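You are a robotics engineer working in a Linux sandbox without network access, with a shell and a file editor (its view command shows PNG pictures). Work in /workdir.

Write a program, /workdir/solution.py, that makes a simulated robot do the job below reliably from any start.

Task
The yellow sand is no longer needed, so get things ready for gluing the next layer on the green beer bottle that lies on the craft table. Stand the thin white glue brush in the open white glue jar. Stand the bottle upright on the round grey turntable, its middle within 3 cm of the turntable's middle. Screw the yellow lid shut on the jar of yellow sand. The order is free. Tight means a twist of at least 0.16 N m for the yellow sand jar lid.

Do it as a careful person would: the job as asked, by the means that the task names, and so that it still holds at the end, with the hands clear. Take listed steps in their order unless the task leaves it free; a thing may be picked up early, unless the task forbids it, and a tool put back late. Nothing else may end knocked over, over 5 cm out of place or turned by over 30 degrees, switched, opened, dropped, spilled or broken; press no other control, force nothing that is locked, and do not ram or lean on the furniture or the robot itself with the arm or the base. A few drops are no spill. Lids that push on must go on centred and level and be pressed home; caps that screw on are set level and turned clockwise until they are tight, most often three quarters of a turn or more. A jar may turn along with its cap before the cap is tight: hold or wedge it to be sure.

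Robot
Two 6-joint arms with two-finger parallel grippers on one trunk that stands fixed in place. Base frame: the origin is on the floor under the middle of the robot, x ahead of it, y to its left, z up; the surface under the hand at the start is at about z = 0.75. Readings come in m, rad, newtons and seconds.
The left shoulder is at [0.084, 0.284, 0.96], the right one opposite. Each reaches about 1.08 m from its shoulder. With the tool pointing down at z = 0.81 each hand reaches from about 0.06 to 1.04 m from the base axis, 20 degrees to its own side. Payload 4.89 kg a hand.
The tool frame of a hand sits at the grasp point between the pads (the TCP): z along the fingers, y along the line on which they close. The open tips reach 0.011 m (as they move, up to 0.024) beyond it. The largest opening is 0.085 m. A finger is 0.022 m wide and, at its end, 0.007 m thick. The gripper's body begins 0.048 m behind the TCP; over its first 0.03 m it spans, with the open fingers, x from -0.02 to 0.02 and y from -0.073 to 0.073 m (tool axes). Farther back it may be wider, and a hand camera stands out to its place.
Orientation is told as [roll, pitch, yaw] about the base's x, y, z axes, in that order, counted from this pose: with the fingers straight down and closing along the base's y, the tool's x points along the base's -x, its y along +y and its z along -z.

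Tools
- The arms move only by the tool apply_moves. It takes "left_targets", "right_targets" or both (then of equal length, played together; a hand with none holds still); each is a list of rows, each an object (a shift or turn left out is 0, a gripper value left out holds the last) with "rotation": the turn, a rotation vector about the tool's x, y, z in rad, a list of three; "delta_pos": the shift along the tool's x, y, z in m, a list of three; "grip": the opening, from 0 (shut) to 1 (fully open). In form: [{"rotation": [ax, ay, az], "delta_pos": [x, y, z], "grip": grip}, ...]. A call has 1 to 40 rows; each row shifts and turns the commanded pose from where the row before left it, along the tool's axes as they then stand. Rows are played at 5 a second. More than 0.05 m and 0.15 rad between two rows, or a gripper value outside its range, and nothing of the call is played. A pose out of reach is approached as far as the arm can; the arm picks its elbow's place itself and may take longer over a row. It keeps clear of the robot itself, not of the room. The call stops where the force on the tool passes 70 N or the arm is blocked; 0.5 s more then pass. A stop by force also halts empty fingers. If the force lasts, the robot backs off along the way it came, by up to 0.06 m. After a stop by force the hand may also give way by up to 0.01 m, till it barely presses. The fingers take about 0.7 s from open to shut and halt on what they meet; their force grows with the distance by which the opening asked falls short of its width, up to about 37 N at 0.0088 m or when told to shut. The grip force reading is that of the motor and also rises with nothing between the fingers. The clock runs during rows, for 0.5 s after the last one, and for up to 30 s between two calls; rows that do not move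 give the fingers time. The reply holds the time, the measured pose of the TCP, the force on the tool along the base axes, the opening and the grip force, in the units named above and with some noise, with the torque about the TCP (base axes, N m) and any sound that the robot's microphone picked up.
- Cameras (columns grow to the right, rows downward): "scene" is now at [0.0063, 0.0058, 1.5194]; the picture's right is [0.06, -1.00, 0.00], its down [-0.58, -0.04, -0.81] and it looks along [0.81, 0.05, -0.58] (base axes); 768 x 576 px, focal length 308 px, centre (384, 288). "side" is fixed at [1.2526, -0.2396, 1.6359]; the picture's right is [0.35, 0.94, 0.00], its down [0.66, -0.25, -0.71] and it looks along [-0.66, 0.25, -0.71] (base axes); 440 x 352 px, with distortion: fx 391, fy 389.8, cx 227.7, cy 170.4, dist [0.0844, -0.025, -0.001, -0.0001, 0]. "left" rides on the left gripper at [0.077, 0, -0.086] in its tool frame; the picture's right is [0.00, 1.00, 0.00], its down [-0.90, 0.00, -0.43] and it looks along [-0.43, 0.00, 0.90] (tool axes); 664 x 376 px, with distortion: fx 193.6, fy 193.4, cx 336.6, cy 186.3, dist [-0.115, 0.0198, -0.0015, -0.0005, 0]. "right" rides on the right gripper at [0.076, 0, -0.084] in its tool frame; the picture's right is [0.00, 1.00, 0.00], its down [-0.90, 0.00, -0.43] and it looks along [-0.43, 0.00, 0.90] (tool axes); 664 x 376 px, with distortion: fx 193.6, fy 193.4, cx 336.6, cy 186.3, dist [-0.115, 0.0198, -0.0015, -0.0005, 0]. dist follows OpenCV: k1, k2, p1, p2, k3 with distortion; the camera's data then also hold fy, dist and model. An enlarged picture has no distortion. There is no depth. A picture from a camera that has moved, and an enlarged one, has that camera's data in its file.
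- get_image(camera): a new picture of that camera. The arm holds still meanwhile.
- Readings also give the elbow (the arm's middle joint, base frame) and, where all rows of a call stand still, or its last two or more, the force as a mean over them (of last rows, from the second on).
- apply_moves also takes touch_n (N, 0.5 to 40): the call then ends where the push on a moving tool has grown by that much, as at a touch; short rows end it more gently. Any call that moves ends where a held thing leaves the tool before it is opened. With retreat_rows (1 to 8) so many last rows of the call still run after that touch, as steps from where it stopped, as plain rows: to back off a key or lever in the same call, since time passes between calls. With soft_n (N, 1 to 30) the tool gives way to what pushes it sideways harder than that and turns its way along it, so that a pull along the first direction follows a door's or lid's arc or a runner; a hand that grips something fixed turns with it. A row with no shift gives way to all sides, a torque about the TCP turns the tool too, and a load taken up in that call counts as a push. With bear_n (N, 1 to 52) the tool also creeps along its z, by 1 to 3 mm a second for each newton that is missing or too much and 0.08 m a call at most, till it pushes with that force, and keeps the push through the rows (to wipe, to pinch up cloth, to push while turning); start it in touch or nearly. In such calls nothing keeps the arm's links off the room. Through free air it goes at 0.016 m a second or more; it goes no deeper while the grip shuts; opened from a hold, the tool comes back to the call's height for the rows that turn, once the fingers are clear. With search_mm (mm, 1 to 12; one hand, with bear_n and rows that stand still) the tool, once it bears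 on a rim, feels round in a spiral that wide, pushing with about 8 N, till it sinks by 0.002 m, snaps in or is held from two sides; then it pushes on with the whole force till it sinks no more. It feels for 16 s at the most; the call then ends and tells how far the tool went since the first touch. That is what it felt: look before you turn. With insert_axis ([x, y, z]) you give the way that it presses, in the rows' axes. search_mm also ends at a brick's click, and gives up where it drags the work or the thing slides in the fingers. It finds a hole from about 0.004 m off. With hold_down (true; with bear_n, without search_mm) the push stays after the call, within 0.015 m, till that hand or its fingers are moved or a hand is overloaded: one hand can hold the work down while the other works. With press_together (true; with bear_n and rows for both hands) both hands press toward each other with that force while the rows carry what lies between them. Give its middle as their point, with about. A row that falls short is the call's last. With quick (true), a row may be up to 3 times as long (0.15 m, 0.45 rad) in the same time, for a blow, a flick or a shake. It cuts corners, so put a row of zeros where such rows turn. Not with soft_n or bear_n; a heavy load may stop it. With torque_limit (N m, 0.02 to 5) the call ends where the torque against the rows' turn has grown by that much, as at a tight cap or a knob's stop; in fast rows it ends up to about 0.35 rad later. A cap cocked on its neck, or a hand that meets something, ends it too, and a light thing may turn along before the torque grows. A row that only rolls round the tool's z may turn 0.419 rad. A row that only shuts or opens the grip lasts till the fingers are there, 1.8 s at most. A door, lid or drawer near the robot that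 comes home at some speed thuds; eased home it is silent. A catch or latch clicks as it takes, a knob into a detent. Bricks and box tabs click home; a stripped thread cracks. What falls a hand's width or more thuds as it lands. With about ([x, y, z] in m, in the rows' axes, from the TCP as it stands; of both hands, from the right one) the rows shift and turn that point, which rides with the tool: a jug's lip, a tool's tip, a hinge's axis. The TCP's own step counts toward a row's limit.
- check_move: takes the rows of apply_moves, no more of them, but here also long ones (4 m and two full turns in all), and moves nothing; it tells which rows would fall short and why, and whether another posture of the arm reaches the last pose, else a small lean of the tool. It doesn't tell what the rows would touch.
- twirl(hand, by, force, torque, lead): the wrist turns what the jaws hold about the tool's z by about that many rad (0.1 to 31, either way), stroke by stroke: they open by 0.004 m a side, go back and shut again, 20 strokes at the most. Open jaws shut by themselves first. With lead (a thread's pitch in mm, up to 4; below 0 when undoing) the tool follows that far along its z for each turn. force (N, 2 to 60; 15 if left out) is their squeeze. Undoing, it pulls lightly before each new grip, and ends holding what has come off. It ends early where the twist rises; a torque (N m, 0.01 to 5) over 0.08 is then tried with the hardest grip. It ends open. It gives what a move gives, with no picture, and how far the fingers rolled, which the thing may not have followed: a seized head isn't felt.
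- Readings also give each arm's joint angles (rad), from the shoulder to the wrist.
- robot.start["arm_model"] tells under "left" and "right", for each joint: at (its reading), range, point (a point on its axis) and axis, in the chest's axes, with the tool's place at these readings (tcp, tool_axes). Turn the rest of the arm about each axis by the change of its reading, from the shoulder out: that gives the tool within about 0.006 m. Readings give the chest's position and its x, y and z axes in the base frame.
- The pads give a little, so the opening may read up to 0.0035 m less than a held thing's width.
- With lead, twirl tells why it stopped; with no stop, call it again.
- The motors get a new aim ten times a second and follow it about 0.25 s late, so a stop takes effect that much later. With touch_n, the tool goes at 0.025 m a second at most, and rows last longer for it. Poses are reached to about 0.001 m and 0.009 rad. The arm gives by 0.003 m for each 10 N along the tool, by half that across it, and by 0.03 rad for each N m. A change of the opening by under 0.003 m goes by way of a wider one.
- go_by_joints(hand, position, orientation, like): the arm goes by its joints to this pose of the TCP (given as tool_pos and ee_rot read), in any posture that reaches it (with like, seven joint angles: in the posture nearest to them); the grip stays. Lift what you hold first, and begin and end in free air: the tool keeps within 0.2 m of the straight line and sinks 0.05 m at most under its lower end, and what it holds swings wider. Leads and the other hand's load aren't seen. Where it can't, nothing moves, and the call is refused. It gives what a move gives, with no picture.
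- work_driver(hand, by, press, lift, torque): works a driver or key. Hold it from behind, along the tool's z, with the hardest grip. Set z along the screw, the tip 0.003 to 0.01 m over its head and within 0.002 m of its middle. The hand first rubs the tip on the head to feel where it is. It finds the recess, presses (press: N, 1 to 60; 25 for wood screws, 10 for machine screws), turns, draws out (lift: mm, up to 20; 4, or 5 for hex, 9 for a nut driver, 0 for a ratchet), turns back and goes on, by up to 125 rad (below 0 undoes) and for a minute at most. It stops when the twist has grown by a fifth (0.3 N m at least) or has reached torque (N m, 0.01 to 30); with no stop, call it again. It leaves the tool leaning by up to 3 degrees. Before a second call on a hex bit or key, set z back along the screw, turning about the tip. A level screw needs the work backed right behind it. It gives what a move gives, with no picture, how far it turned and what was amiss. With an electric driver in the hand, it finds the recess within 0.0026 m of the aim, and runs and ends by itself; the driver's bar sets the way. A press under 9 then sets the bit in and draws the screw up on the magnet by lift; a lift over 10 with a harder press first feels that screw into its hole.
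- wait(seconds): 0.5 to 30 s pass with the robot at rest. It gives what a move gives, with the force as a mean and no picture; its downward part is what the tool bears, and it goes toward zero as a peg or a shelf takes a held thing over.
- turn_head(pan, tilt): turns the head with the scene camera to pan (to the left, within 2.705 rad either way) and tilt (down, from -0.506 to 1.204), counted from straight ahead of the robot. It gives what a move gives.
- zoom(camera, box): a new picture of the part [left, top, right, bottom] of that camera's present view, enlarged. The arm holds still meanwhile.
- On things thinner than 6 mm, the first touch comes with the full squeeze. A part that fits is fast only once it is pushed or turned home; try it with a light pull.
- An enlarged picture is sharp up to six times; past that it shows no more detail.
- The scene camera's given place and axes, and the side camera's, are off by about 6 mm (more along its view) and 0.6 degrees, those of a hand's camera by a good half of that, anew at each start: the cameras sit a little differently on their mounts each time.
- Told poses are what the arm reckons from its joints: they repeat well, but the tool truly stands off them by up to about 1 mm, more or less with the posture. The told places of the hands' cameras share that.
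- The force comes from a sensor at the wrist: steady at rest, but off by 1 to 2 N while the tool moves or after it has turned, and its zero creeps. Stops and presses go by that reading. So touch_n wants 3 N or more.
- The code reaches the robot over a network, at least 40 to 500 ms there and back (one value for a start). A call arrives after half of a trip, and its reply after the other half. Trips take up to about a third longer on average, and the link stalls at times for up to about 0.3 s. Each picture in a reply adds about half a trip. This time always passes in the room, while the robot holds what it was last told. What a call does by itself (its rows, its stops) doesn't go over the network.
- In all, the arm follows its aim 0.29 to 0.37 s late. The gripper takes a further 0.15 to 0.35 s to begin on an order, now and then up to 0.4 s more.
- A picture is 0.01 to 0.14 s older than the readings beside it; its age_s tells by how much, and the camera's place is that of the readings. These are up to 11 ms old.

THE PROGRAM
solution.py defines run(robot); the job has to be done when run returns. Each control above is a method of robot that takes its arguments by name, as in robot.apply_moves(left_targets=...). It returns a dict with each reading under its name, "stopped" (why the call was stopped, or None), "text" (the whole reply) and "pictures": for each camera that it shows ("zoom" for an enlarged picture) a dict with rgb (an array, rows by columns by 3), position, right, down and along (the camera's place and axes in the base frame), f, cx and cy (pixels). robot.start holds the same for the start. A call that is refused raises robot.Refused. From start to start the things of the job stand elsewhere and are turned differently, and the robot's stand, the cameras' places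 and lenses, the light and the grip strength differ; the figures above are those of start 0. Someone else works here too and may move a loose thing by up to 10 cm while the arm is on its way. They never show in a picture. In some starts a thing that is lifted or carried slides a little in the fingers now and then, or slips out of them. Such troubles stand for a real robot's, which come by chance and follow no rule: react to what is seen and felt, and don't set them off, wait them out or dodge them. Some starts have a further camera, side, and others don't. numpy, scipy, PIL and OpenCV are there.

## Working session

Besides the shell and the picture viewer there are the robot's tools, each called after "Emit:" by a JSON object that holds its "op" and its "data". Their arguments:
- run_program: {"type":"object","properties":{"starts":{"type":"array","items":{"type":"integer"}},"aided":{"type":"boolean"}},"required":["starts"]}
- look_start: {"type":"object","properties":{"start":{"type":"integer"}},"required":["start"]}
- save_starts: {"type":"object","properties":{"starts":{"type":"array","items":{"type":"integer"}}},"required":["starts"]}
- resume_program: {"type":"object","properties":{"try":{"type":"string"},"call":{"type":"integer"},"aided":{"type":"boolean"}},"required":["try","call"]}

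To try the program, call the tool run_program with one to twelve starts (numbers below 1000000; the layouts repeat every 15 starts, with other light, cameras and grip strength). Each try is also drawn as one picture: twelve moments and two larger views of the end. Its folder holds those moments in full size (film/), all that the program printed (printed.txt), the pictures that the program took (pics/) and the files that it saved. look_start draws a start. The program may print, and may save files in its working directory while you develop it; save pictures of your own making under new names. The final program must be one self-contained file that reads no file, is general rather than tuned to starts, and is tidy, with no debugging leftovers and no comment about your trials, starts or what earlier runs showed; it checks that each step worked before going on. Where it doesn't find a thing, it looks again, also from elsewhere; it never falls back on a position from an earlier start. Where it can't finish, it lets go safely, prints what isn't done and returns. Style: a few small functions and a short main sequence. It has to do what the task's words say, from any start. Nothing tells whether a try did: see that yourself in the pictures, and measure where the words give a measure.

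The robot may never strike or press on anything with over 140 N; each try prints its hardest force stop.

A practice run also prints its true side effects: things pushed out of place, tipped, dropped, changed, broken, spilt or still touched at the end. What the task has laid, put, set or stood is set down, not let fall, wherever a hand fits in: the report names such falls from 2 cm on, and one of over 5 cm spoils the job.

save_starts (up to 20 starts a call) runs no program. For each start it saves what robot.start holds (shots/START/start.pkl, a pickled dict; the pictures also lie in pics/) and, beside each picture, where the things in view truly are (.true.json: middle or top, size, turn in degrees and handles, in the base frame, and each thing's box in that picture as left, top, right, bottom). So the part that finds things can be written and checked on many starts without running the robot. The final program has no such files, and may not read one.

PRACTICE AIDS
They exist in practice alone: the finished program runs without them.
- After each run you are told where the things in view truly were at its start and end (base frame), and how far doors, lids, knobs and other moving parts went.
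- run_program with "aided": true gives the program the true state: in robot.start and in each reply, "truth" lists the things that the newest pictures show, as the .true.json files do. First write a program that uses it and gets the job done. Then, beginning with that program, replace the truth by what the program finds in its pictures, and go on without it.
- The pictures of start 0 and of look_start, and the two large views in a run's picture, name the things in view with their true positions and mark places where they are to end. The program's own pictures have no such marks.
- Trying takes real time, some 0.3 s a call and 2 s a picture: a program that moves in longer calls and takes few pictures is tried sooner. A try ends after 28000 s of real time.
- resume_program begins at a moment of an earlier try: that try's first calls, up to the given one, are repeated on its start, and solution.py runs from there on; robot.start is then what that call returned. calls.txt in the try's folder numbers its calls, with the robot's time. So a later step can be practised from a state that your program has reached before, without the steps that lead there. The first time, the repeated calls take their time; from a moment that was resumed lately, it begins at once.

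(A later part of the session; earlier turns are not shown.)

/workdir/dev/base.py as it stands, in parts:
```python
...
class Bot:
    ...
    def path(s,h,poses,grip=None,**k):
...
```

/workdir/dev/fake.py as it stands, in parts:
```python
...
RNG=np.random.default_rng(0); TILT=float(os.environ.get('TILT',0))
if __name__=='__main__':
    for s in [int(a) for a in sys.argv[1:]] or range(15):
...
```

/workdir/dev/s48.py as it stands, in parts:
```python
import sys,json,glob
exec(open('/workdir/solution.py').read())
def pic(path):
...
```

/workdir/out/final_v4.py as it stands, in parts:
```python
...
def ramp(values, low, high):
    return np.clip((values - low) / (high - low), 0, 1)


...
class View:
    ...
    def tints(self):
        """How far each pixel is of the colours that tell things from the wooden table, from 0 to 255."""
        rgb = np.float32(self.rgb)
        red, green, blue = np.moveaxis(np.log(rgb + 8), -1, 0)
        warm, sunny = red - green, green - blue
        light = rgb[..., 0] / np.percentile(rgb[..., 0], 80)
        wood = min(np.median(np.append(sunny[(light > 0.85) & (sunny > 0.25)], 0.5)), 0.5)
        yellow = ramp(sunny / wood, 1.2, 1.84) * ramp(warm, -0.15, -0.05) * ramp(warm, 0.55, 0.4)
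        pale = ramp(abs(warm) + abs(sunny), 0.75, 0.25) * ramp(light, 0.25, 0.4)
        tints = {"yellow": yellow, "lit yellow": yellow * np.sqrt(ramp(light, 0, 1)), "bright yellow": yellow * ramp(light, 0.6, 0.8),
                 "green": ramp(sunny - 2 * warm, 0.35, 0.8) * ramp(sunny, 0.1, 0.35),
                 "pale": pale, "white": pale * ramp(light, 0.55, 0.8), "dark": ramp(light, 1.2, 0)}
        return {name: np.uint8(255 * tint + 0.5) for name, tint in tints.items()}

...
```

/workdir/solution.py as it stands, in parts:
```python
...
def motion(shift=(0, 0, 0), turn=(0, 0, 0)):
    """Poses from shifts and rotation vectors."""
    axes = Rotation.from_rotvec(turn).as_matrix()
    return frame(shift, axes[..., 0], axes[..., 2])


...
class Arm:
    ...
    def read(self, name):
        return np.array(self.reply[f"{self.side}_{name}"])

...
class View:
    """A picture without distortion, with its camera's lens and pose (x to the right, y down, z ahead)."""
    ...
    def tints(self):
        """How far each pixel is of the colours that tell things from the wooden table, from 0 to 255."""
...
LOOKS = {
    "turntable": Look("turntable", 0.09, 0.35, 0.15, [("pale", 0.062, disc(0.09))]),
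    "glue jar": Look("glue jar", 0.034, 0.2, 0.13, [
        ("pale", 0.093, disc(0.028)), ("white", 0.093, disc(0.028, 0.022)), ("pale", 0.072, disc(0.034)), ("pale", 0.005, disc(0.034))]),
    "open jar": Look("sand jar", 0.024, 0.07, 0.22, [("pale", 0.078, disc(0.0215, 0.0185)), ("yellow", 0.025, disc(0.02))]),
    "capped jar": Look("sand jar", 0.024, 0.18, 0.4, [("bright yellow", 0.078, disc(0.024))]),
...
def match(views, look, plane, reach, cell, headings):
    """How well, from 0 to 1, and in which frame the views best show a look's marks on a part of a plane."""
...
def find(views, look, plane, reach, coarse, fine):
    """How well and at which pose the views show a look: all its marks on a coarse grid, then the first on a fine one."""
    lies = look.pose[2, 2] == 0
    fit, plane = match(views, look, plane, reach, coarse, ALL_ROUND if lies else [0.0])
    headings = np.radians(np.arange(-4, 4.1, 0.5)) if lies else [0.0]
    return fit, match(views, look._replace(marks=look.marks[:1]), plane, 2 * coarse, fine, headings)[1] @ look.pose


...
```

Emit:
{"op": "run_program", "data": {"starts": [126,127,128,129,130,131]}}

```text
start 126: the program ran to its end; ended at 597 s after 339 calls; force stops 0; side effects: none; picture: runs/052_start126/film.png
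truly, at the start (base frame, m): glue brush middle [0.693, 0.381, 0.754], turned -110.0 degrees; glue jar middle [0.578, 0.353, 0.797], turned 90.0 degrees; beer bottle middle [0.614, 0.19, 0.787], turned -148.0 degrees; banding wheel top [0.635, -0.355, 0.812], turned 90.0 degrees; yellow sand jar middle [0.774, 0.048, 0.789], turned -100.0 degrees; small spray bottle trigger middle [0.59, -0.23, 0.93], turned to -0.0 degrees (shut 0.0, open 20.0); red sand jar lid middle [0.558, -0.14, 0.826], turned 87.0 degrees; paint bottle cap middle [0.539, 0.456, 0.862], turned 110.0 degrees; small spray bottle middle [0.56, -0.235, 0.862], turned -170.0 degrees; purple paint tube cap middle [0.515, 0.436, 0.845], turned -67.0 degrees; paint bottle cap middle [0.55, 0.437, 0.85], turned 60.0 degrees; pink paint tube cap middle [0.565, 0.422, 0.845], turned 37.0 degrees; blue sand jar lid middle [0.55, -0.045, 0.826], turned 78.0 degrees; white paint tube cap middle [0.575, 0.458, 0.846], turned 108.0 degrees; red sand jar middle [0.558, -0.14, 0.789], turned 87.0 degrees; purple paint tube middle [0.521, 0.439, 0.801], turned -67.0 degrees
truly, at the end (base frame, m): glue brush middle [0.588, 0.364, 0.837], turned -125.0 degrees; glue jar middle [0.578, 0.353, 0.797], turned 90.0 degrees; beer bottle middle [0.636, -0.351, 0.951], turned 142.0 degrees; banding wheel top [0.635, -0.355, 0.812], turned 90.0 degrees; yellow sand jar middle [0.773, 0.049, 0.789], turned -100.0 degrees; tubes drawer middle [0.591, -0.681, 0.867], slid to 0.0 (shut 0.0, open 0.095); spares drawer middle [0.591, -0.579, 0.867], slid to 0.0 (shut 0.0, open 0.095); mini drawer chest middle [0.585, -0.63, 0.835], turned 90.0 degrees; paint bottle cap middle [0.539, 0.456, 0.862], turned 110.0 degrees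; white paint tube cap middle [0.575, 0.458, 0.846], turned 108.0 degrees; paint bottle cap middle [0.55, 0.437, 0.85], turned 60.0 degrees; purple paint tube cap middle [0.515, 0.436, 0.845], turned -67.0 degrees; corks drawer middle [0.591, -0.681, 0.785], slid to 0.0 (shut 0.0, open 0.095); pink paint tube cap middle [0.565, 0.422, 0.845], turned 37.0 degrees; sticks drawer middle [0.591, -0.579, 0.785], slid to 0.0 (shut 0.0, open 0.095); glue stick middle [0.545, -0.485, 0.798], turned 90.0 degrees
truly, parts that move: small spray bottle trigger turns from 0 (shut) to 20 (open) degrees: -0 at the start, -0 to -0 on the way, -0 at the end; banding wheel plate turns from 0 (shut) to 360 (open) degrees: -0 at the start, -0.1 to -0 on the way, -0.1 at the end; tubes drawer slides from 0 (shut) to 95 (open) mm: 0 at the start, 0 to 0 on the way, 0 at the end; spares drawer slides from 0 (shut) to 95 (open) mm: 0 at the start, 0 to 0 on the way, 0 at the end; corks drawer slides from 0 (shut) to 95 (open) mm: 0 at the start, 0 to 0 on the way, 0 at the end; sticks drawer slides from 0 (shut) to 95 (open) mm: 0 at the start, 0 to 0 on the way, 0 at the end; dial turns from 0 (shut) to 355 (open) degrees: 0 at the start, 0 to 0 on the way, 0 at the end
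The job is done.

start 127: the program ran to its end; ended at 674 s after 304 calls; force stops 0; side effects: none; picture: runs/052_start127/film.png
truly, at the start (base frame, m): glue brush middle [0.643, 0.381, 0.754], turned -110.0 degrees; glue jar middle [0.528, 0.353, 0.797], turned 90.0 degrees; beer bottle middle [0.564, 0.19, 0.787], turned -148.0 degrees; banding wheel top [0.585, -0.355, 0.812], turned 90.0 degrees; yellow sand jar middle [0.954, -0.055, 0.789], turned 169.0 degrees; small spray bottle trigger middle [0.54, -0.23, 0.93], turned to -0.0 degrees (shut 0.0, open 20.0); pink paint tube cap middle [0.515, 0.422, 0.845], turned 37.0 degrees; paint bottle cap middle [0.5, 0.437, 0.85], turned 60.0 degrees; paint bottle cap middle [0.489, 0.456, 0.862], turned 110.0 degrees; white paint tube cap middle [0.525, 0.458, 0.846], turned 108.0 degrees; small spray bottle middle [0.51, -0.235, 0.862], turned -170.0 degrees; red sand jar lid middle [0.508, -0.14, 0.826], turned 87.0 degrees; purple paint tube cap middle [0.465, 0.436, 0.845], turned -67.0 degrees; pink paint tube middle [0.512, 0.426, 0.8], turned 37.0 degrees; blue sand jar lid middle [0.5, -0.045, 0.826], turned 78.0 degrees; white paint tube middle [0.52, 0.457, 0.801], turned 108.0 degrees
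truly, at the end (base frame, m): glue brush middle [0.525, 0.351, 0.846], turned -143.0 degrees; glue jar middle [0.528, 0.353, 0.797], turned 90.0 degrees; beer bottle middle [0.588, -0.353, 0.951], turned 124.0 degrees; banding wheel top [0.585, -0.355, 0.812], turned 90.0 degrees; yellow sand jar middle [0.954, -0.055, 0.789], turned 170.0 degrees; spares drawer middle [0.541, -0.579, 0.867], slid to 0.0 (shut 0.0, open 0.095); mini drawer chest middle [0.535, -0.63, 0.835], turned 90.0 degrees; paint bottle cap middle [0.489, 0.456, 0.862], turned 110.0 degrees; white paint tube cap middle [0.525, 0.458, 0.846], turned 108.0 degrees; paint bottle cap middle [0.5, 0.437, 0.85], turned 60.0 degrees; purple paint tube cap middle [0.465, 0.436, 0.845], turned -67.0 degrees; sticks drawer middle [0.541, -0.579, 0.785], slid to 0.0 (shut 0.0, open 0.095); pink paint tube cap middle [0.515, 0.422, 0.845], turned 37.0 degrees; glue stick middle [0.495, -0.485, 0.798], turned 90.0 degrees; white paint tube middle [0.52, 0.457, 0.801], turned 108.0 degrees; paint bottle middle [0.489, 0.456, 0.81], turned 110.0 degrees
truly, parts that move: small spray bottle trigger turns from 0 (shut) to 20 (open) degrees: -0 at the start, -0 to -0 on the way, -0 at the end; banding wheel plate turns from 0 (shut) to 360 (open) degrees: -0 at the start, -0 to 0.3 on the way, 0.3 at the end; spares drawer slides from 0 (shut) to 95 (open) mm: 0 at the start, 0 to 0 on the way, 0 at the end; sticks drawer slides from 0 (shut) to 95 (open) mm: 0 at the start, 0 to 0 on the way, 0 at the end; tubes drawer slides from 0 (shut) to 95 (open) mm: 0 at the start, 0 to 0 on the way, 0 at the end; corks drawer slides from 0 (shut) to 95 (open) mm: 0 at the start, 0 to 0 on the way, 0 at the end; dial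 turns from 0 (shut) to 355 (open) degrees: 0 at the start, 0 to 0 on the way, 0 at the end
The job is done.

start 128: the program ran to its end; ended at 557 s after 312 calls; force stops 0; side effects: none; picture: runs/052_start128/film.png
truly, at the start (base frame, m): glue brush middle [0.693, 0.381, 0.754], turned -110.0 degrees; glue jar middle [0.578, 0.353, 0.797], turned 90.0 degrees; beer bottle middle [0.614, 0.19, 0.787], turned -148.0 degrees; banding wheel top [0.635, -0.355, 0.812], turned 90.0 degrees; yellow sand jar middle [0.937, -0.073, 0.789], turned -139.0 degrees; small spray bottle trigger middle [0.59, -0.23, 0.93], turned to -0.0 degrees (shut 0.0, open 20.0); small spray bottle middle [0.56, -0.235, 0.862], turned -170.0 degrees; red sand jar lid middle [0.558, -0.14, 0.826], turned 87.0 degrees; paint bottle cap middle [0.539, 0.456, 0.862], turned 110.0 degrees; paint bottle cap middle [0.55, 0.437, 0.85], turned 60.0 degrees; banding wheel plate middle [0.635, -0.355, 0.805], turned to -0.0 degrees (shut 0.0, open 360.0); red sand jar middle [0.558, -0.14, 0.789], turned 87.0 degrees; pink paint tube cap middle [0.565, 0.422, 0.845], turned 37.0 degrees; purple paint tube cap middle [0.515, 0.436, 0.845], turned -67.0 degrees; blue sand jar lid middle [0.55, -0.045, 0.826], turned 78.0 degrees; white paint tube cap middle [0.575, 0.458, 0.846], turned 108.0 degrees
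truly, at the end (base frame, m): glue brush middle [0.575, 0.347, 0.846], turned -118.0 degrees; glue jar middle [0.578, 0.353, 0.797], turned 90.0 degrees; beer bottle middle [0.644, -0.352, 0.951], turned 142.0 degrees; banding wheel top [0.635, -0.355, 0.812], turned 90.0 degrees; yellow sand jar middle [0.94, -0.074, 0.789], turned -139.0 degrees; spares drawer middle [0.591, -0.579, 0.867], slid to 0.0 (shut 0.0, open 0.095); mini drawer chest middle [0.585, -0.63, 0.835], turned 90.0 degrees; paint bottle cap middle [0.539, 0.456, 0.862], turned 110.0 degrees; white paint tube cap middle [0.575, 0.458, 0.846], turned 108.0 degrees; paint bottle cap middle [0.55, 0.437, 0.85], turned 60.0 degrees; purple paint tube cap middle [0.515, 0.436, 0.845], turned -67.0 degrees; corks drawer middle [0.591, -0.681, 0.785], slid to 0.0 (shut 0.0, open 0.095); pink paint tube cap middle [0.565, 0.422, 0.845], turned 37.0 degrees; sticks drawer middle [0.591, -0.579, 0.785], slid to 0.0 (shut 0.0, open 0.095); glue stick middle [0.545, -0.485, 0.798], turned 90.0 degrees; paint bottle middle [0.539, 0.456, 0.81], turned 110.0 degrees
truly, parts that move: small spray bottle trigger turns from 0 (shut) to 20 (open) degrees: -0 at the start, -0 to -0 on the way, -0 at the end; banding wheel plate turns from 0 (shut) to 360 (open) degrees: -0 at the start, -0 to 0.3 on the way, 0.3 at the end; spares drawer slides from 0 (shut) to 95 (open) mm: 0 at the start, 0 to 0 on the way, 0 at the end; corks drawer slides from 0 (shut) to 95 (open) mm: 0 at the start, 0 to 0 on the way, 0 at the end; sticks drawer slides from 0 (shut) to 95 (open) mm: 0 at the start, 0 to 0 on the way, 0 at the end; tubes drawer slides from 0 (shut) to 95 (open) mm: 0 at the start, 0 to 0 on the way, 0 at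 the end; dial turns from 0 (shut) to 355 (open) degrees: 0 at the start, 0 to 0 on the way, 0 at the end
The job is done.

start 129: the program ran to its end; ended at 766 s after 451 calls; force stops 0; side effects: none; picture: runs/052_start129/film.png
truly, at the start (base frame, m): glue brush middle [0.729, 0.412, 0.754], turned 167.0 degrees; glue jar middle [0.578, 0.303, 0.797], turned 90.0 degrees; beer bottle middle [0.614, 0.14, 0.787], turned -148.0 degrees; banding wheel top [0.635, -0.405, 0.812], turned 90.0 degrees; yellow sand jar middle [0.677, -0.06, 0.789], turned -87.0 degrees; small spray bottle trigger middle [0.59, -0.28, 0.93], turned to -0.0 degrees (shut 0.0, open 20.0); red sand jar lid middle [0.558, -0.19, 0.826], turned 87.0 degrees; small spray bottle middle [0.56, -0.285, 0.862], turned -170.0 degrees; blue sand jar lid middle [0.55, -0.095, 0.826], turned 78.0 degrees; red sand jar middle [0.558, -0.19, 0.789], turned 87.0 degrees; funnel middle [0.677, -0.176, 0.791], turned -70.0 degrees; blue sand jar middle [0.55, -0.095, 0.789], turned 78.0 degrees; banding wheel plate middle [0.635, -0.405, 0.805], turned to -0.0 degrees (shut 0.0, open 360.0); pink paint tube cap middle [0.565, 0.372, 0.845], turned 37.0 degrees; paint bottle cap middle [0.55, 0.387, 0.85], turned 60.0 degrees; paint bottle cap middle [0.539, 0.406, 0.862], turned 110.0 degrees
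truly, at the end (base frame, m): glue brush middle [0.59, 0.311, 0.837], turned -152.0 degrees; glue jar middle [0.578, 0.303, 0.797], turned 90.0 degrees; beer bottle middle [0.638, -0.403, 0.951], turned 142.0 degrees; banding wheel top [0.635, -0.405, 0.812], turned 90.0 degrees; yellow sand jar middle [0.677, -0.061, 0.789], turned -85.0 degrees; spares drawer middle [0.591, -0.629, 0.867], slid to 0.0 (shut 0.0, open 0.095); mini drawer chest middle [0.585, -0.68, 0.835], turned 90.0 degrees; paint bottle cap middle [0.539, 0.406, 0.862], turned 110.0 degrees; glue stick middle [0.545, -0.535, 0.798], turned 90.0 degrees; sticks drawer middle [0.591, -0.629, 0.785], slid to 0.0 (shut 0.0, open 0.095); corks drawer middle [0.591, -0.731, 0.785], slid to 0.0 (shut 0.0, open 0.095); white paint tube cap middle [0.575, 0.408, 0.846], turned 108.0 degrees; paint bottle cap middle [0.55, 0.387, 0.85], turned 60.0 degrees; purple paint tube cap middle [0.515, 0.386, 0.845], turned -67.0 degrees
truly, parts that move: small spray bottle trigger turns from 0 (shut) to 20 (open) degrees: -0 at the start, -0 to -0 on the way, -0 at the end; banding wheel plate turns from 0 (shut) to 360 (open) degrees: -0 at the start, -0.1 to -0 on the way, -0.1 at the end; spares drawer slides from 0 (shut) to 95 (open) mm: 0 at the start, 0 to 0 on the way, 0 at the end; sticks drawer slides from 0 (shut) to 95 (open) mm: 0 at the start, 0 to 0 on the way, 0 at the end; corks drawer slides from 0 (shut) to 95 (open) mm: 0 at the start, 0 to 0 on the way, 0 at the end; dial turns from 0 (shut) to 355 (open) degrees: 0 at the start, 0 to 0 on the way, 0 at the end; tubes drawer slides from 0 (shut) to 95 (open) mm: 0 at the start, 0 to 0 on the way, 0 at the end
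Trouble: the glue jar is no longer where it was
Trouble: the glue jar is no longer where it was
The job is done.

start 130: the program ran to its end; ended at 528 s after 304 calls; force stops 0; side effects: none; picture: runs/052_start130/film.png
truly, at the start (base frame, m): glue brush middle [0.643, 0.381, 0.754], turned -110.0 degrees; glue jar middle [0.528, 0.353, 0.797], turned 90.0 degrees; beer bottle middle [0.564, 0.19, 0.787], turned -148.0 degrees; banding wheel top [0.585, -0.355, 0.812], turned 90.0 degrees; yellow sand jar middle [0.815, 0.1, 0.789], turned -138.0 degrees; small spray bottle trigger middle [0.54, -0.23, 0.93], turned to -0.0 degrees (shut 0.0, open 20.0); white paint tube cap middle [0.525, 0.458, 0.846], turned 108.0 degrees; paint bottle cap middle [0.489, 0.456, 0.862], turned 110.0 degrees; paint bottle cap middle [0.5, 0.437, 0.85], turned 60.0 degrees; pink paint tube cap middle [0.515, 0.422, 0.845], turned 37.0 degrees; purple paint tube cap middle [0.465, 0.436, 0.845], turned -67.0 degrees; white paint tube middle [0.52, 0.457, 0.801], turned 108.0 degrees; pink paint tube middle [0.512, 0.426, 0.8], turned 37.0 degrees; paint bottle middle [0.489, 0.456, 0.81], turned 110.0 degrees; red sand jar lid middle [0.508, -0.14, 0.826], turned 87.0 degrees; paint bottle middle [0.5, 0.437, 0.804], turned 60.0 degrees
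truly, at the end (base frame, m): glue brush middle [0.529, 0.352, 0.846], turned -136.0 degrees; glue jar middle [0.528, 0.353, 0.797], turned 90.0 degrees; beer bottle middle [0.58, -0.355, 0.951], turned 124.0 degrees; banding wheel top [0.585, -0.355, 0.812], turned 90.0 degrees; yellow sand jar middle [0.818, 0.101, 0.789], turned -139.0 degrees; tubes drawer middle [0.541, -0.681, 0.867], slid to 0.0 (shut 0.0, open 0.095); spares drawer middle [0.541, -0.579, 0.867], slid to 0.0 (shut 0.0, open 0.095); mini drawer chest middle [0.535, -0.63, 0.835], turned 90.0 degrees; paint bottle cap middle [0.489, 0.456, 0.862], turned 110.0 degrees; white paint tube cap middle [0.525, 0.458, 0.846], turned 108.0 degrees; paint bottle cap middle [0.5, 0.437, 0.85], turned 60.0 degrees; purple paint tube cap middle [0.465, 0.436, 0.845], turned -67.0 degrees; sticks drawer middle [0.541, -0.579, 0.785], slid to 0.0 (shut 0.0, open 0.095); pink paint tube cap middle [0.515, 0.422, 0.845], turned 37.0 degrees; glue stick middle [0.495, -0.485, 0.798], turned 90.0 degrees; white paint tube middle [0.52, 0.457, 0.801], turned 108.0 degrees
truly, parts that move: small spray bottle trigger turns from 0 (shut) to 20 (open) degrees: -0 at the start, -0 to -0 on the way, -0 at the end; banding wheel plate turns from 0 (shut) to 360 (open) degrees: -0 at the start, -0 to -0 on the way, -0 at the end; tubes drawer slides from 0 (shut) to 95 (open) mm: 0 at the start, 0 to 0 on the way, 0 at the end; spares drawer slides from 0 (shut) to 95 (open) mm: 0 at the start, 0 to 0 on the way, 0 at the end; sticks drawer slides from 0 (shut) to 95 (open) mm: 0 at the start, 0 to 0 on the way, 0 at the end; corks drawer slides from 0 (shut) to 95 (open) mm: 0 at the start, 0 to 0 on the way, 0 at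 the end; dial turns from 0 (shut) to 355 (open) degrees: 0 at the start, 0 to 0 on the way, 0 at the end
The job is done.

start 131: the program ran to its end; ended at 529 s after 305 calls; force stops 0; side effects: none; picture: runs/052_start131/film.png
truly, at the start (base frame, m): glue brush middle [0.743, 0.381, 0.754], turned -110.0 degrees; glue jar middle [0.628, 0.353, 0.797], turned 90.0 degrees; beer bottle middle [0.664, 0.19, 0.787], turned -148.0 degrees; banding wheel top [0.685, -0.355, 0.812], turned 90.0 degrees; yellow sand jar middle [0.878, 0.088, 0.789], turned 167.0 degrees; small spray bottle trigger middle [0.64, -0.23, 0.93], turned to -0.0 degrees (shut 0.0, open 20.0); red sand jar lid middle [0.608, -0.14, 0.826], turned 87.0 degrees; paint bottle cap middle [0.589, 0.456, 0.862], turned 110.0 degrees; paint bottle cap middle [0.6, 0.437, 0.85], turned 60.0 degrees; blue sand jar lid middle [0.6, -0.045, 0.826], turned 78.0 degrees; pink paint tube cap middle [0.615, 0.422, 0.845], turned 37.0 degrees; small spray bottle middle [0.61, -0.235, 0.862], turned -170.0 degrees; purple paint tube cap middle [0.565, 0.436, 0.845], turned -67.0 degrees; white paint tube cap middle [0.625, 0.458, 0.846], turned 108.0 degrees; red sand jar middle [0.608, -0.14, 0.789], turned 87.0 degrees; blue sand jar middle [0.6, -0.045, 0.789], turned 78.0 degrees
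truly, at the end (base frame, m): glue brush middle [0.623, 0.349, 0.845], turned 125.0 degrees; glue jar middle [0.628, 0.353, 0.797], turned 90.0 degrees; beer bottle middle [0.689, -0.354, 0.951], turned 142.0 degrees; banding wheel top [0.685, -0.355, 0.812], turned 90.0 degrees; yellow sand jar middle [0.879, 0.09, 0.789], turned 167.0 degrees; spares drawer middle [0.641, -0.579, 0.867], slid to 0.0 (shut 0.0, open 0.095); mini drawer chest middle [0.635, -0.63, 0.835], turned 90.0 degrees; paint bottle cap middle [0.589, 0.456, 0.862], turned 110.0 degrees; white paint tube cap middle [0.625, 0.458, 0.846], turned 108.0 degrees; paint bottle cap middle [0.6, 0.437, 0.85], turned 60.0 degrees; purple paint tube cap middle [0.565, 0.436, 0.845], turned -67.0 degrees; pink paint tube cap middle [0.615, 0.422, 0.845], turned 37.0 degrees; sticks drawer middle [0.641, -0.579, 0.785], slid to 0.0 (shut 0.0, open 0.095); glue stick middle [0.595, -0.485, 0.798], turned 90.0 degrees
truly, parts that move: small spray bottle trigger turns from 0 (shut) to 20 (open) degrees: -0 at the start, -0 to -0 on the way, -0 at the end; banding wheel plate turns from 0 (shut) to 360 (open) degrees: -0 at the start, -0.3 to -0 on the way, -0.3 at the end; spares drawer slides from 0 (shut) to 95 (open) mm: 0 at the start, 0 to 0 on the way, 0 at the end; sticks drawer slides from 0 (shut) to 95 (open) mm: 0 at the start, 0 to 0 on the way, 0 at the end; tubes drawer slides from 0 (shut) to 95 (open) mm: 0 at the start, 0 to 0 on the way, 0 at the end; corks drawer slides from 0 (shut) to 95 (open) mm: 0 at the start, 0 to 0 on the way, 0 at the end; dial turns from 0 (shut) to 355 (open) degrees: 0 at the start, 0 to 0 on the way, 0 at the end
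The job is done.
```

```bash
cd /workdir && ls runs/052_start129/pics | grep png | tr '\n' ' '; python - <<'EOF'
import json,glob,numpy as np
for f in sorted(glob.glob('/workdir/runs/052_start129/pics/*_left.json'))+sorted(glob.glob('/workdir/runs/052_start129/pics/*_right.json')):
    p=json.load(open(f))
    if abs(p['position'][2]-1.245)>0.01: print(f.split('/')[-1],p['position'],p['along'])
EOF
```

```text
000_left.png 000_right.png 000_scene.png 000_side.png 006_left.png 008_left.png 011_left.png 013_left.png 015_left.png 017_left.png 020_left.png 022_left.png 024_left.png 026_left.png 029_left.png 031_left.png 036_right.png 039_right.png 041_right.png 043_right.png 045_right.png 048_right.png 050_right.png 052_right.png 054_right.png 057_right.png 059_right.png 061_right.png 065_scene.png 070_zoom.png 078_zoom.png 083_zoom.png 089_zoom.png 109_zoom.png 140_left.png 143_left.png 145_left.png 147_left.png 149_left.png 151_left.png 153_left.png 155_left.png 157_left.png 159_left.png 161_left.png 164_left.png 168_right.png 170_right.png 172_right.png 174_right.png 176_right.png 178_right.png 181_right.png 183_right.png 185_right.png 187_right.png 189_right.png 191_right.png 194_scene.png 198_right.png 207_scene.png 210_scene.png 219_left.png 222_left.png 224_left.png 226_left.png 228_left.png 230_left.png 232_left.png 234_left.png 236_left.png 238_left.png 240_left.png 242_left.png 246_right.png 249_right.png 251_right.png 253_right.png 255_right.png 257_right.png 259_right.png 261_right.png 263_right.png 265_right.png 267_right.png 269_right.png 273_scene.png 276_left.png 284_left.png 295_left.png 297_left.png 299_left.png 302_left.png 304_left.png 306_left.png 308_left.png 310_left.png 312_left.png 314_left.png 316_left.png 318_left.png 322_right.png 324_right.png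 326_right.png 328_right.png 330_right.png 332_right.png 334_right.png 336_right.png 339_right.png 341_right.png 343_right.png 345_right.png 348_scene.png 351_left.png 359_left.png 370_left.png 372_left.png 374_left.png 376_left.png 378_left.png 380_left.png 382_left.png 384_left.png 386_left.png 388_left.png 390_left.png 392_left.png 397_right.png 399_right.png 401_right.png 403_right.png 405_right.png 407_right.png 409_right.png 411_right.png 413_right.png 415_right.png 417_right.png 419_right.png 422_scene.png 425_left.png 433_left.png 442_left.png 444_left.png 446_left.png 448_left.png 450_left.png 452_left.png 454_left.png 456_left.png 458_left.png 461_left.png 463_left.png 465_left.png 469_right.png 471_right.png 473_right.png 475_right.png 477_right.png 479_right.png 481_right.png 483_right.png 485_right.png 487_right.png 489_right.png 491_right.png 494_scene.png 000_left.json [0.4454, 0.2005, 1.2177] [0.43, -0.0016, -0.9028]
276_left.json [0.7173, 0.4184, 0.9599] [0.1369, -0.0321, -0.9901]
284_left.json [0.4345, 0.2376, 1.0094] [0.8559, 0.3819, -0.3487]
351_left.json [0.7139, 0.4192, 0.9617] [0.1367, -0.0354, -0.99]
359_left.json [0.4326, 0.2375, 1.0088] [0.8564, 0.3793, -0.3503]
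425_left.json [0.7148, 0.4188, 0.9604] [0.1368, -0.0375, -0.9899]
433_left.json [0.4343, 0.2371, 1.0095] [0.8546, 0.384, -0.3495]
000_right.json [0.5314, -0.2134, 1.1493] [0.4298, -0.0012, -0.9029]
198_right.json [0.5824, 0.0451, 0.9596] [0.2535, 0.3265, -0.9105]
```

```bash
cd /workdir && cat > dev/s50.py <<'EOF'
import sys,json,glob,pickle
exec(open('/workdir/solution.py').read())
np.set_printoptions(precision=3,suppress=True,linewidth=200)
def pic(path):
    p=json.load(open(path[:-4]+'.json')); p['rgb']=cv2.imread(path)[...,::-1].copy()
    for k in ('position','right','down','along'): p[k]=np.array(p[k])
    return p
R='/workdir/runs/052_start129/pics/'
look=LOOKS['glue jar']; true=motion([0.578,0.303,0.75]); rows=[]
for n in (284,359,433):
    v=View(pic(R+f'{n}_left.png'))
    fit,pose=find([v],look,true,0.12,0.002,0.0004)
    print(n,round(fit,3),pose[:3,3],[round(float(match([v],look._replace(marks=[m]),true,0.006,0.002,[0.0])[0]),3) for m in look.marks])
    rows.append(np.hstack([v.rgb,*[np.repeat(v.tints[t][...,None],3,-1) for t in ('pale','white')]]))
cv2.imwrite('out/s50.png',np.vstack(rows)[...,::-1])
EOF
python dev/s50.py
```

```text
284 0.1 [0.568 0.299 0.75 ] [0.049, 0.052, 0.165, 0.25]
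359 0.088 [0.568 0.299 0.75 ] [0.034, 0.047, 0.136, 0.269]
433 0.139 [0.566 0.298 0.75 ] [0.079, 0.069, 0.238, 0.237]
```

View /workdir/out/s50.png

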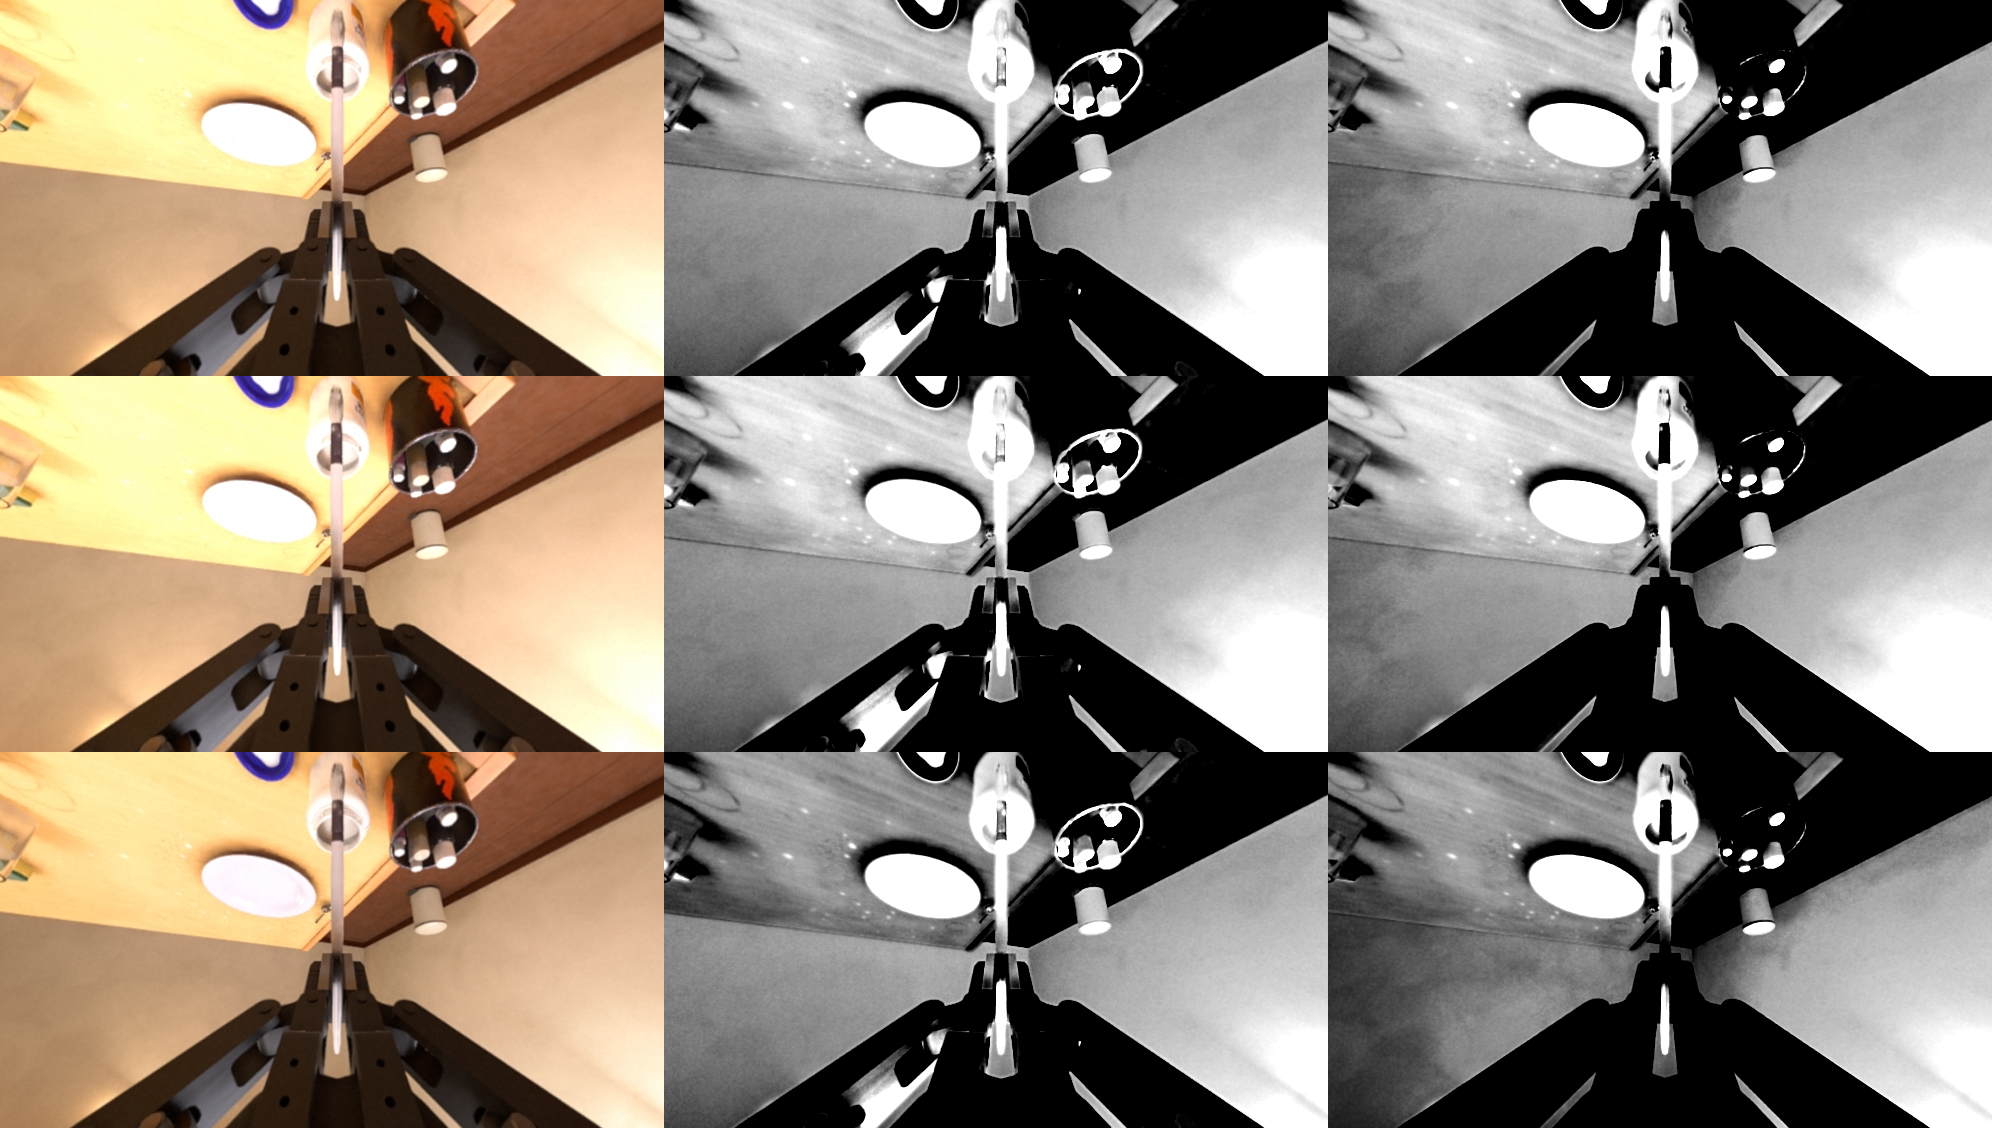

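```bash
cd /workdir && cat > dev/s51.py <<'EOF'
import sys,json,glob,pickle,warnings
warnings.simplefilter('ignore')
src=open('/workdir/out/final_v4.py').read()
OLD='pale = ramp(abs(warm) + abs(sunny), 0.75, 0.25) * ramp(light, 0.25, 0.4)'
VAR={'old':OLD,
 'A':'pale = ramp(abs(warm) + abs(sunny) * (1 + ramp(rgb[..., 0], 240, 255)), 0.75, 0.25) * ramp(light, 0.25, 0.4)',
 'B':'pale = ramp(abs(warm) + abs(sunny) * (1 + 1.5 * ramp(rgb[..., 1], 205, 255)), 0.75, 0.25) * ramp(light, 0.25, 0.4)',
 'C':'pale = ramp(np.maximum(abs(warm) + abs(sunny), 2 * sunny), 0.75, 0.25) * ramp(light, 0.25, 0.4)',
}
NS={}
for k,v in VAR.items():
    NS[k]={}; assert OLD in src; exec(src.replace(OLD,v),NS[k])
import numpy as np, cv2
def pic(path):
    p=json.load(open(path[:-4]+'.json')); p['rgb']=cv2.imread(path)[...,::-1].copy()
    for k in ('position','right','down','along'): p[k]=np.array(p[k])
    return p
RUNS=[r for r in sorted(glob.glob('/workdir/runs/0*_start*')) if r.split('/')[-1][:3] in('035','036','039','041','042','043','047','052') and glob.glob(r+'/pics/*_left.png')]
if __name__=='__main__':
  for r in RUNS:
    S=[]
    for f in sorted(glob.glob(r+'/pics/*_left.png')+glob.glob(r+'/pics/*_right.png')):
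        p=json.load(open(f[:-4]+'.json'))
        if p['along'][2]>-0.75 and p['position'][2]<1.15: S.append(f)
    for f in S:
        p=pic(f); out=[]
        # the jar stands on a 5 cm lattice; the camera is aimed at it
        guess=p['position']+0.16*NS['old']['unit'](p['along']*[1,1,0]); true=np.round((guess[:2]-[.578,.403])/.05)*.05+[.578,.403]
        for k,n in NS.items():
            v=n['View'](p); look=n['LOOKS']['glue jar']
            fit,pose=n['find']([v],look,n['motion']([*true,.75]),0.12,0.002,0.0004)
            ahead=n['unit'](p['along']*[1,1,0])[:2]; d=(pose[:2,3]-true)*1000
            wrong=max(n['match']([v],look,n['motion']([*(true+0.085*np.array([np.cos(a),np.sin(a)])),.75]),0.04,0.002,[0.0])[0] for a in np.arange(4)*np.pi/2)
            out.append(f'{k} {fit*100:3.0f}/{wrong*100:<2.0f} {d@ahead:+5.1f},{d@[-ahead[1],ahead[0]]:+4.1f}')
        print(r.split('/')[-1].ljust(13),f.split('/')[-1][:5],f'clip{(p["rgb"][:120,:,0]>252).mean():.2f}',' | '.join(out),flush=True)
EOF
time python dev/s51.py
```

```text
035_start100  665_l clip0.19 old  19/7   +3.4,+15.8 | A  17/7   +2.7,+16.7 | B  18/7   +2.7,+16.7 | C  16/7   +3.2,+16.1
035_start101  279_l clip0.54 old  23/9   -3.5,+5.2 | A  21/11  -2.4,+4.3 | B  22/10  -3.1,+4.7 | C  22/10  -3.1,+4.7
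035_start102  297_l clip0.05 old  22/11  -4.4,-0.4 | A  22/11  -4.0,-0.4 | B  22/11  -4.0,-0.4 | C  18/10  -4.8,-0.0
035_start103  285_l clip0.18 old  27/9   -4.4,+0.1 | A  27/11  -5.8,+2.2 | B  27/9   -4.8,+0.5 | C  25/10  -4.8,+0.5
035_start104  346_l clip0.00 old  22/10  -1.4,+5.2 | A  22/10  -1.4,+5.2 | B  22/10  -1.4,+5.2 | C  21/10  -1.4,+5.2
035_start105  282_l clip0.03 old  25/11  -5.3,-3.4 | A  25/11  -5.3,-3.4 | B  25/11  -5.3,-3.4 | C  24/11  -5.3,-3.4
035_start106  288_l clip0.00 old  24/12  -1.4,-1.9 | A  24/12  -1.4,-1.9 | B  24/12  -1.4,-1.9 | C  22/12  -1.4,-1.5
035_start107  294_l clip0.53 old  24/9   -5.5,-0.9 | A  20/9   -5.9,-0.8 | B  22/9   -5.9,-0.8 | C  23/9   -5.9,-0.8
036_start100  121_r clip0.00 old   0/0  -156.1,-80.0 | A   0/0  -156.1,-80.0 | B   0/0  -156.1,-80.0 | C   0/0  -156.1,-80.0
039_start100  295_l clip0.19 old  22/10  -2.7,+8.3 | A  21/10  -2.7,+8.3 | B  21/10  -2.7,+8.3 | C  20/10  -2.7,+8.3
039_start89   509_l clip0.00 old  24/10  +3.9,+2.8 | A  24/10  +3.9,+2.8 | B  24/10  +3.9,+2.8 | C  24/10  +3.9,+2.8
039_start90   626_l clip0.07 old  24/11 +13.0,-4.4 | A  24/11 +13.0,-4.4 | B  24/11 +13.0,-4.4 | C  24/11 +13.0,-4.4
041_start100  448_l clip0.00 old  22/9   -3.9,+8.5 | A  22/9   -3.9,+8.5 | B  22/9   -3.9,+8.5 | C  20/9   -3.6,+8.0
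041_start92   509_l clip0.29 old  24/10  +5.3,-2.0 | A  24/11  +5.0,-1.5 | B  24/10  +5.0,-1.5 | C  24/10  +5.3,-2.0
043_start111  293_l clip0.00 old  26/13  -4.4,+4.4 | A  26/13  -4.4,+4.4 | B  26/13  -4.4,+4.4 | C  24/13  -4.4,+5.2
043_start112  286_l clip0.00 old  28/9   -7.3,+0.8 | A  28/9   -7.3,+0.8 | B  28/9   -7.3,+0.8 | C  26/9   -7.4,+1.2
043_start113  285_l clip0.49 old  24/11  +2.4,-4.2 | A  23/13  +1.1,-2.7 | B  23/13  -1.8,+1.8 | C  24/13  +1.9,-3.4
043_start116  292_l clip0.00 old  26/11  -3.4,+6.0 | A  26/11  -3.4,+6.0 | B  26/11  -3.4,+6.0 | C  25/11  -1.6,+3.8
043_start117  324_l clip0.00 old  26/11  +3.6,-0.4 | A  26/11  +3.6,-0.4 | B  26/11  +3.6,-0.4 | C  24/11  +3.2,+0.1
043_start118  283_l clip0.01 old  20/9   -5.6,-2.8 | A  20/9   -6.0,-2.4 | B  20/9   -6.0,-2.4 | C  19/9   -5.2,-3.2
043_start119  296_l clip0.52 old  23/7   +6.1,-5.2 | A  19/12  +5.0,-4.2 | B  21/12  +4.5,-3.5 | C  22/12  +5.0,-4.2
047_start120  288_l clip0.00 old  26/12 -10.0,+6.0 | A  26/12 -10.0,+6.0 | B  26/12 -10.0,+6.0 | C  28/13 -10.0,+6.0
047_start121  448_l clip0.31 old  25/11  +3.6,-0.8 | A  23/10  +0.0,+3.2 | B  24/10  +0.0,+3.6 | C  24/10  +3.2,-0.4
047_start122  283_l clip0.53 old  25/11  +1.2,-5.2 | A  24/13  +1.2,-5.2 | B  23/14  +1.6,-5.6 | C  24/13  +0.8,-4.4
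047_start123  276_l clip0.00 old  26/10  -2.0,+0.0 | A  25/13  -4.0,+3.2 | B  25/11  -6.0,+4.0 | C  25/13  -2.4,+0.4
047_start124  276_l clip0.00 old  24/10  +1.2,-0.0 | A  24/10  +1.2,-0.0 | B  24/10  +1.2,-0.0 | C  27/12  +1.2,-0.0
047_start125  279_l clip0.21 old  24/10  -4.0,+5.2 | A  23/10  -4.0,+5.2 | B  23/10  -4.0,+5.2 | C  21/9   -2.0,+3.6
052_start126  317_l clip0.50 old  26/9   -2.0,+1.6 | A  25/12  -2.4,+2.0 | B  25/11  -2.0,+1.6 | C  26/11  -2.4,+2.0
052_start127  285_l clip0.01 old  24/9   -3.5,+0.5 | A  26/14  -3.7,+0.9 | B  24/12  -3.7,+0.9 | C  24/12  -4.0,+0.8
052_start128  289_l clip0.25 old  26/11  -6.6,+5.3 | A  25/11  -6.6,+5.3 | B  26/11  -6.6,+5.3 | C  25/11  -6.6,+5.3
052_start129  284_l clip0.46 old  10/6  -11.0,+1.0 | A  18/8  -12.5,+0.3 | B  21/7  -12.9,+0.5 | C  20/8  -12.5,+0.3
052_start129  359_l clip0.48 old   9/6  -10.2,+0.6 | A  18/9  -12.2,+0.1 | B  21/8  -12.6,+0.3 | C  19/9  -12.2,+0.1
052_start129  433_l clip0.40 old  14/6  -12.5,+0.4 | A  20/7  -13.3,+0.7 | B  18/7  -13.8,+0.5 | C  20/8  -13.1,+0.2
052_start130  279_l clip0.00 old  24/11  -1.8,-1.8 | A  24/11  -1.8,-1.8 | B  24/11  -1.8,-1.8 | C  21/11  -2.7,-1.5
052_start131  282_l clip0.00 old  23/13  -6.0,+8.0 | A  23/13  -6.0,+8.0 | B  23/12  -6.0,+8.0 | C  22/12  -6.0,+8.0
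real	0m42.342s
user	0m38.334s
sys	0m2.864s
```

```bash
cd /workdir && cat > dev/s52.py <<'EOF'
import sys
exec(open('/workdir/dev/s51.py').read().split("if __name__")[0])
RUNS=[r for r in RUNS if r.split('/')[-1][:3] in('035','043','047','052')][int(sys.argv[1])::2]
num=lambda f:int(f.split('/')[-1][:3])
for r in RUNS:
    F=sorted(glob.glob(r+'/pics/*.png')); J={f:json.load(open(f[:-4]+'.json')) for f in F}
    hand=[f for f in F if f.endswith(('left.png','right.png')) and num(f)>0]
    sv=[f for f in hand if abs(J[f]['position'][2]-1.245)<0.012]
    if len(sv)<48 or len(sv)%24: continue
    line={}
    for k in ('old','B'):
        n=NS[k]; View,LOOKS,find,motion=n['View'],n['LOOKS'],n['find'],n['motion']
        table,reach=motion([0.8,0,0.75]),np.array([0.4,0.75])
        V=[View(pic(f)) for f in sv[:24]]
        res={s:find(V,LOOKS[s],table,reach,0.004,0.0015) for s in('turntable','glue jar','open jar','lying brush')}
        hs=lambda V,jar: np.mean(sorted(n['match_upright'](v,n['HANDLE'],jar[:3,3]+[0,0,0.14],(0.004,0.036),0.0015,3)[0] for v in V)[-5:])
        h0=hs(V,res['glue jar'][1])
        E=[View(pic(f)) for f in sv[-24:]]
        end={s:find(E,LOOKS[s],table,reach,0.004,0.0015) for s in('turntable','glue jar','open jar','lying brush')}
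        h1=hs(E,end['glue jar'][1])
        near=lambda f,s: find([View(pic(f))],LOOKS[s],res[s][1]@np.linalg.inv(LOOKS[s].pose),0.12,0.002,max(0.0004,LOOKS[s].size/120))
        z=[f for f in F if f.endswith('zoom.png')]
        nj=near(z[1],'open jar'); nt=near([f for f in F if f.endswith('scene.png')][1],'turntable')
        b=[f for f in hand if f not in sv and J[f]['along'][2]<-0.75][-1]; nb=near(b,'lying brush')
        line[k]=([res[s][0] for s in res]+[end[s][0] for s in end]+[h0,h1,nj[0],nt[0],nb[0]],[res[s][1] for s in res]+[end['turntable'][1],end['glue jar'][1],nj[1],nt[1],nb[1]])
    o,b=line['old'],line['B']
    names='tt gj oj br Ett Egj Eoj Ebr h0 h1 nj nt nb'.split()
    print(r.split('/')[-1][9:],' '.join(f'{nm}{x*100:.0f}'+(f'>{y*100:.0f}' if abs(x-y)>0.015 else '') for nm,x,y in zip(names,o[0],b[0])),'| d',' '.join(f'{np.linalg.norm((p-q)[:3,3])*1000:.1f}' for p,q in zip(o[1],b[1])),flush=True)
EOF
(python dev/s52.py 0 > out/s52a.txt 2>&1 & python dev/s52.py 1 > out/s52b.txt 2>&1; wait); cat out/s52a.txt out/s52b.txt | sort
```

```text
Still running in the background as job /tmp/bash_jobs.1000/8b912d2f0517 (pid 30013).
```

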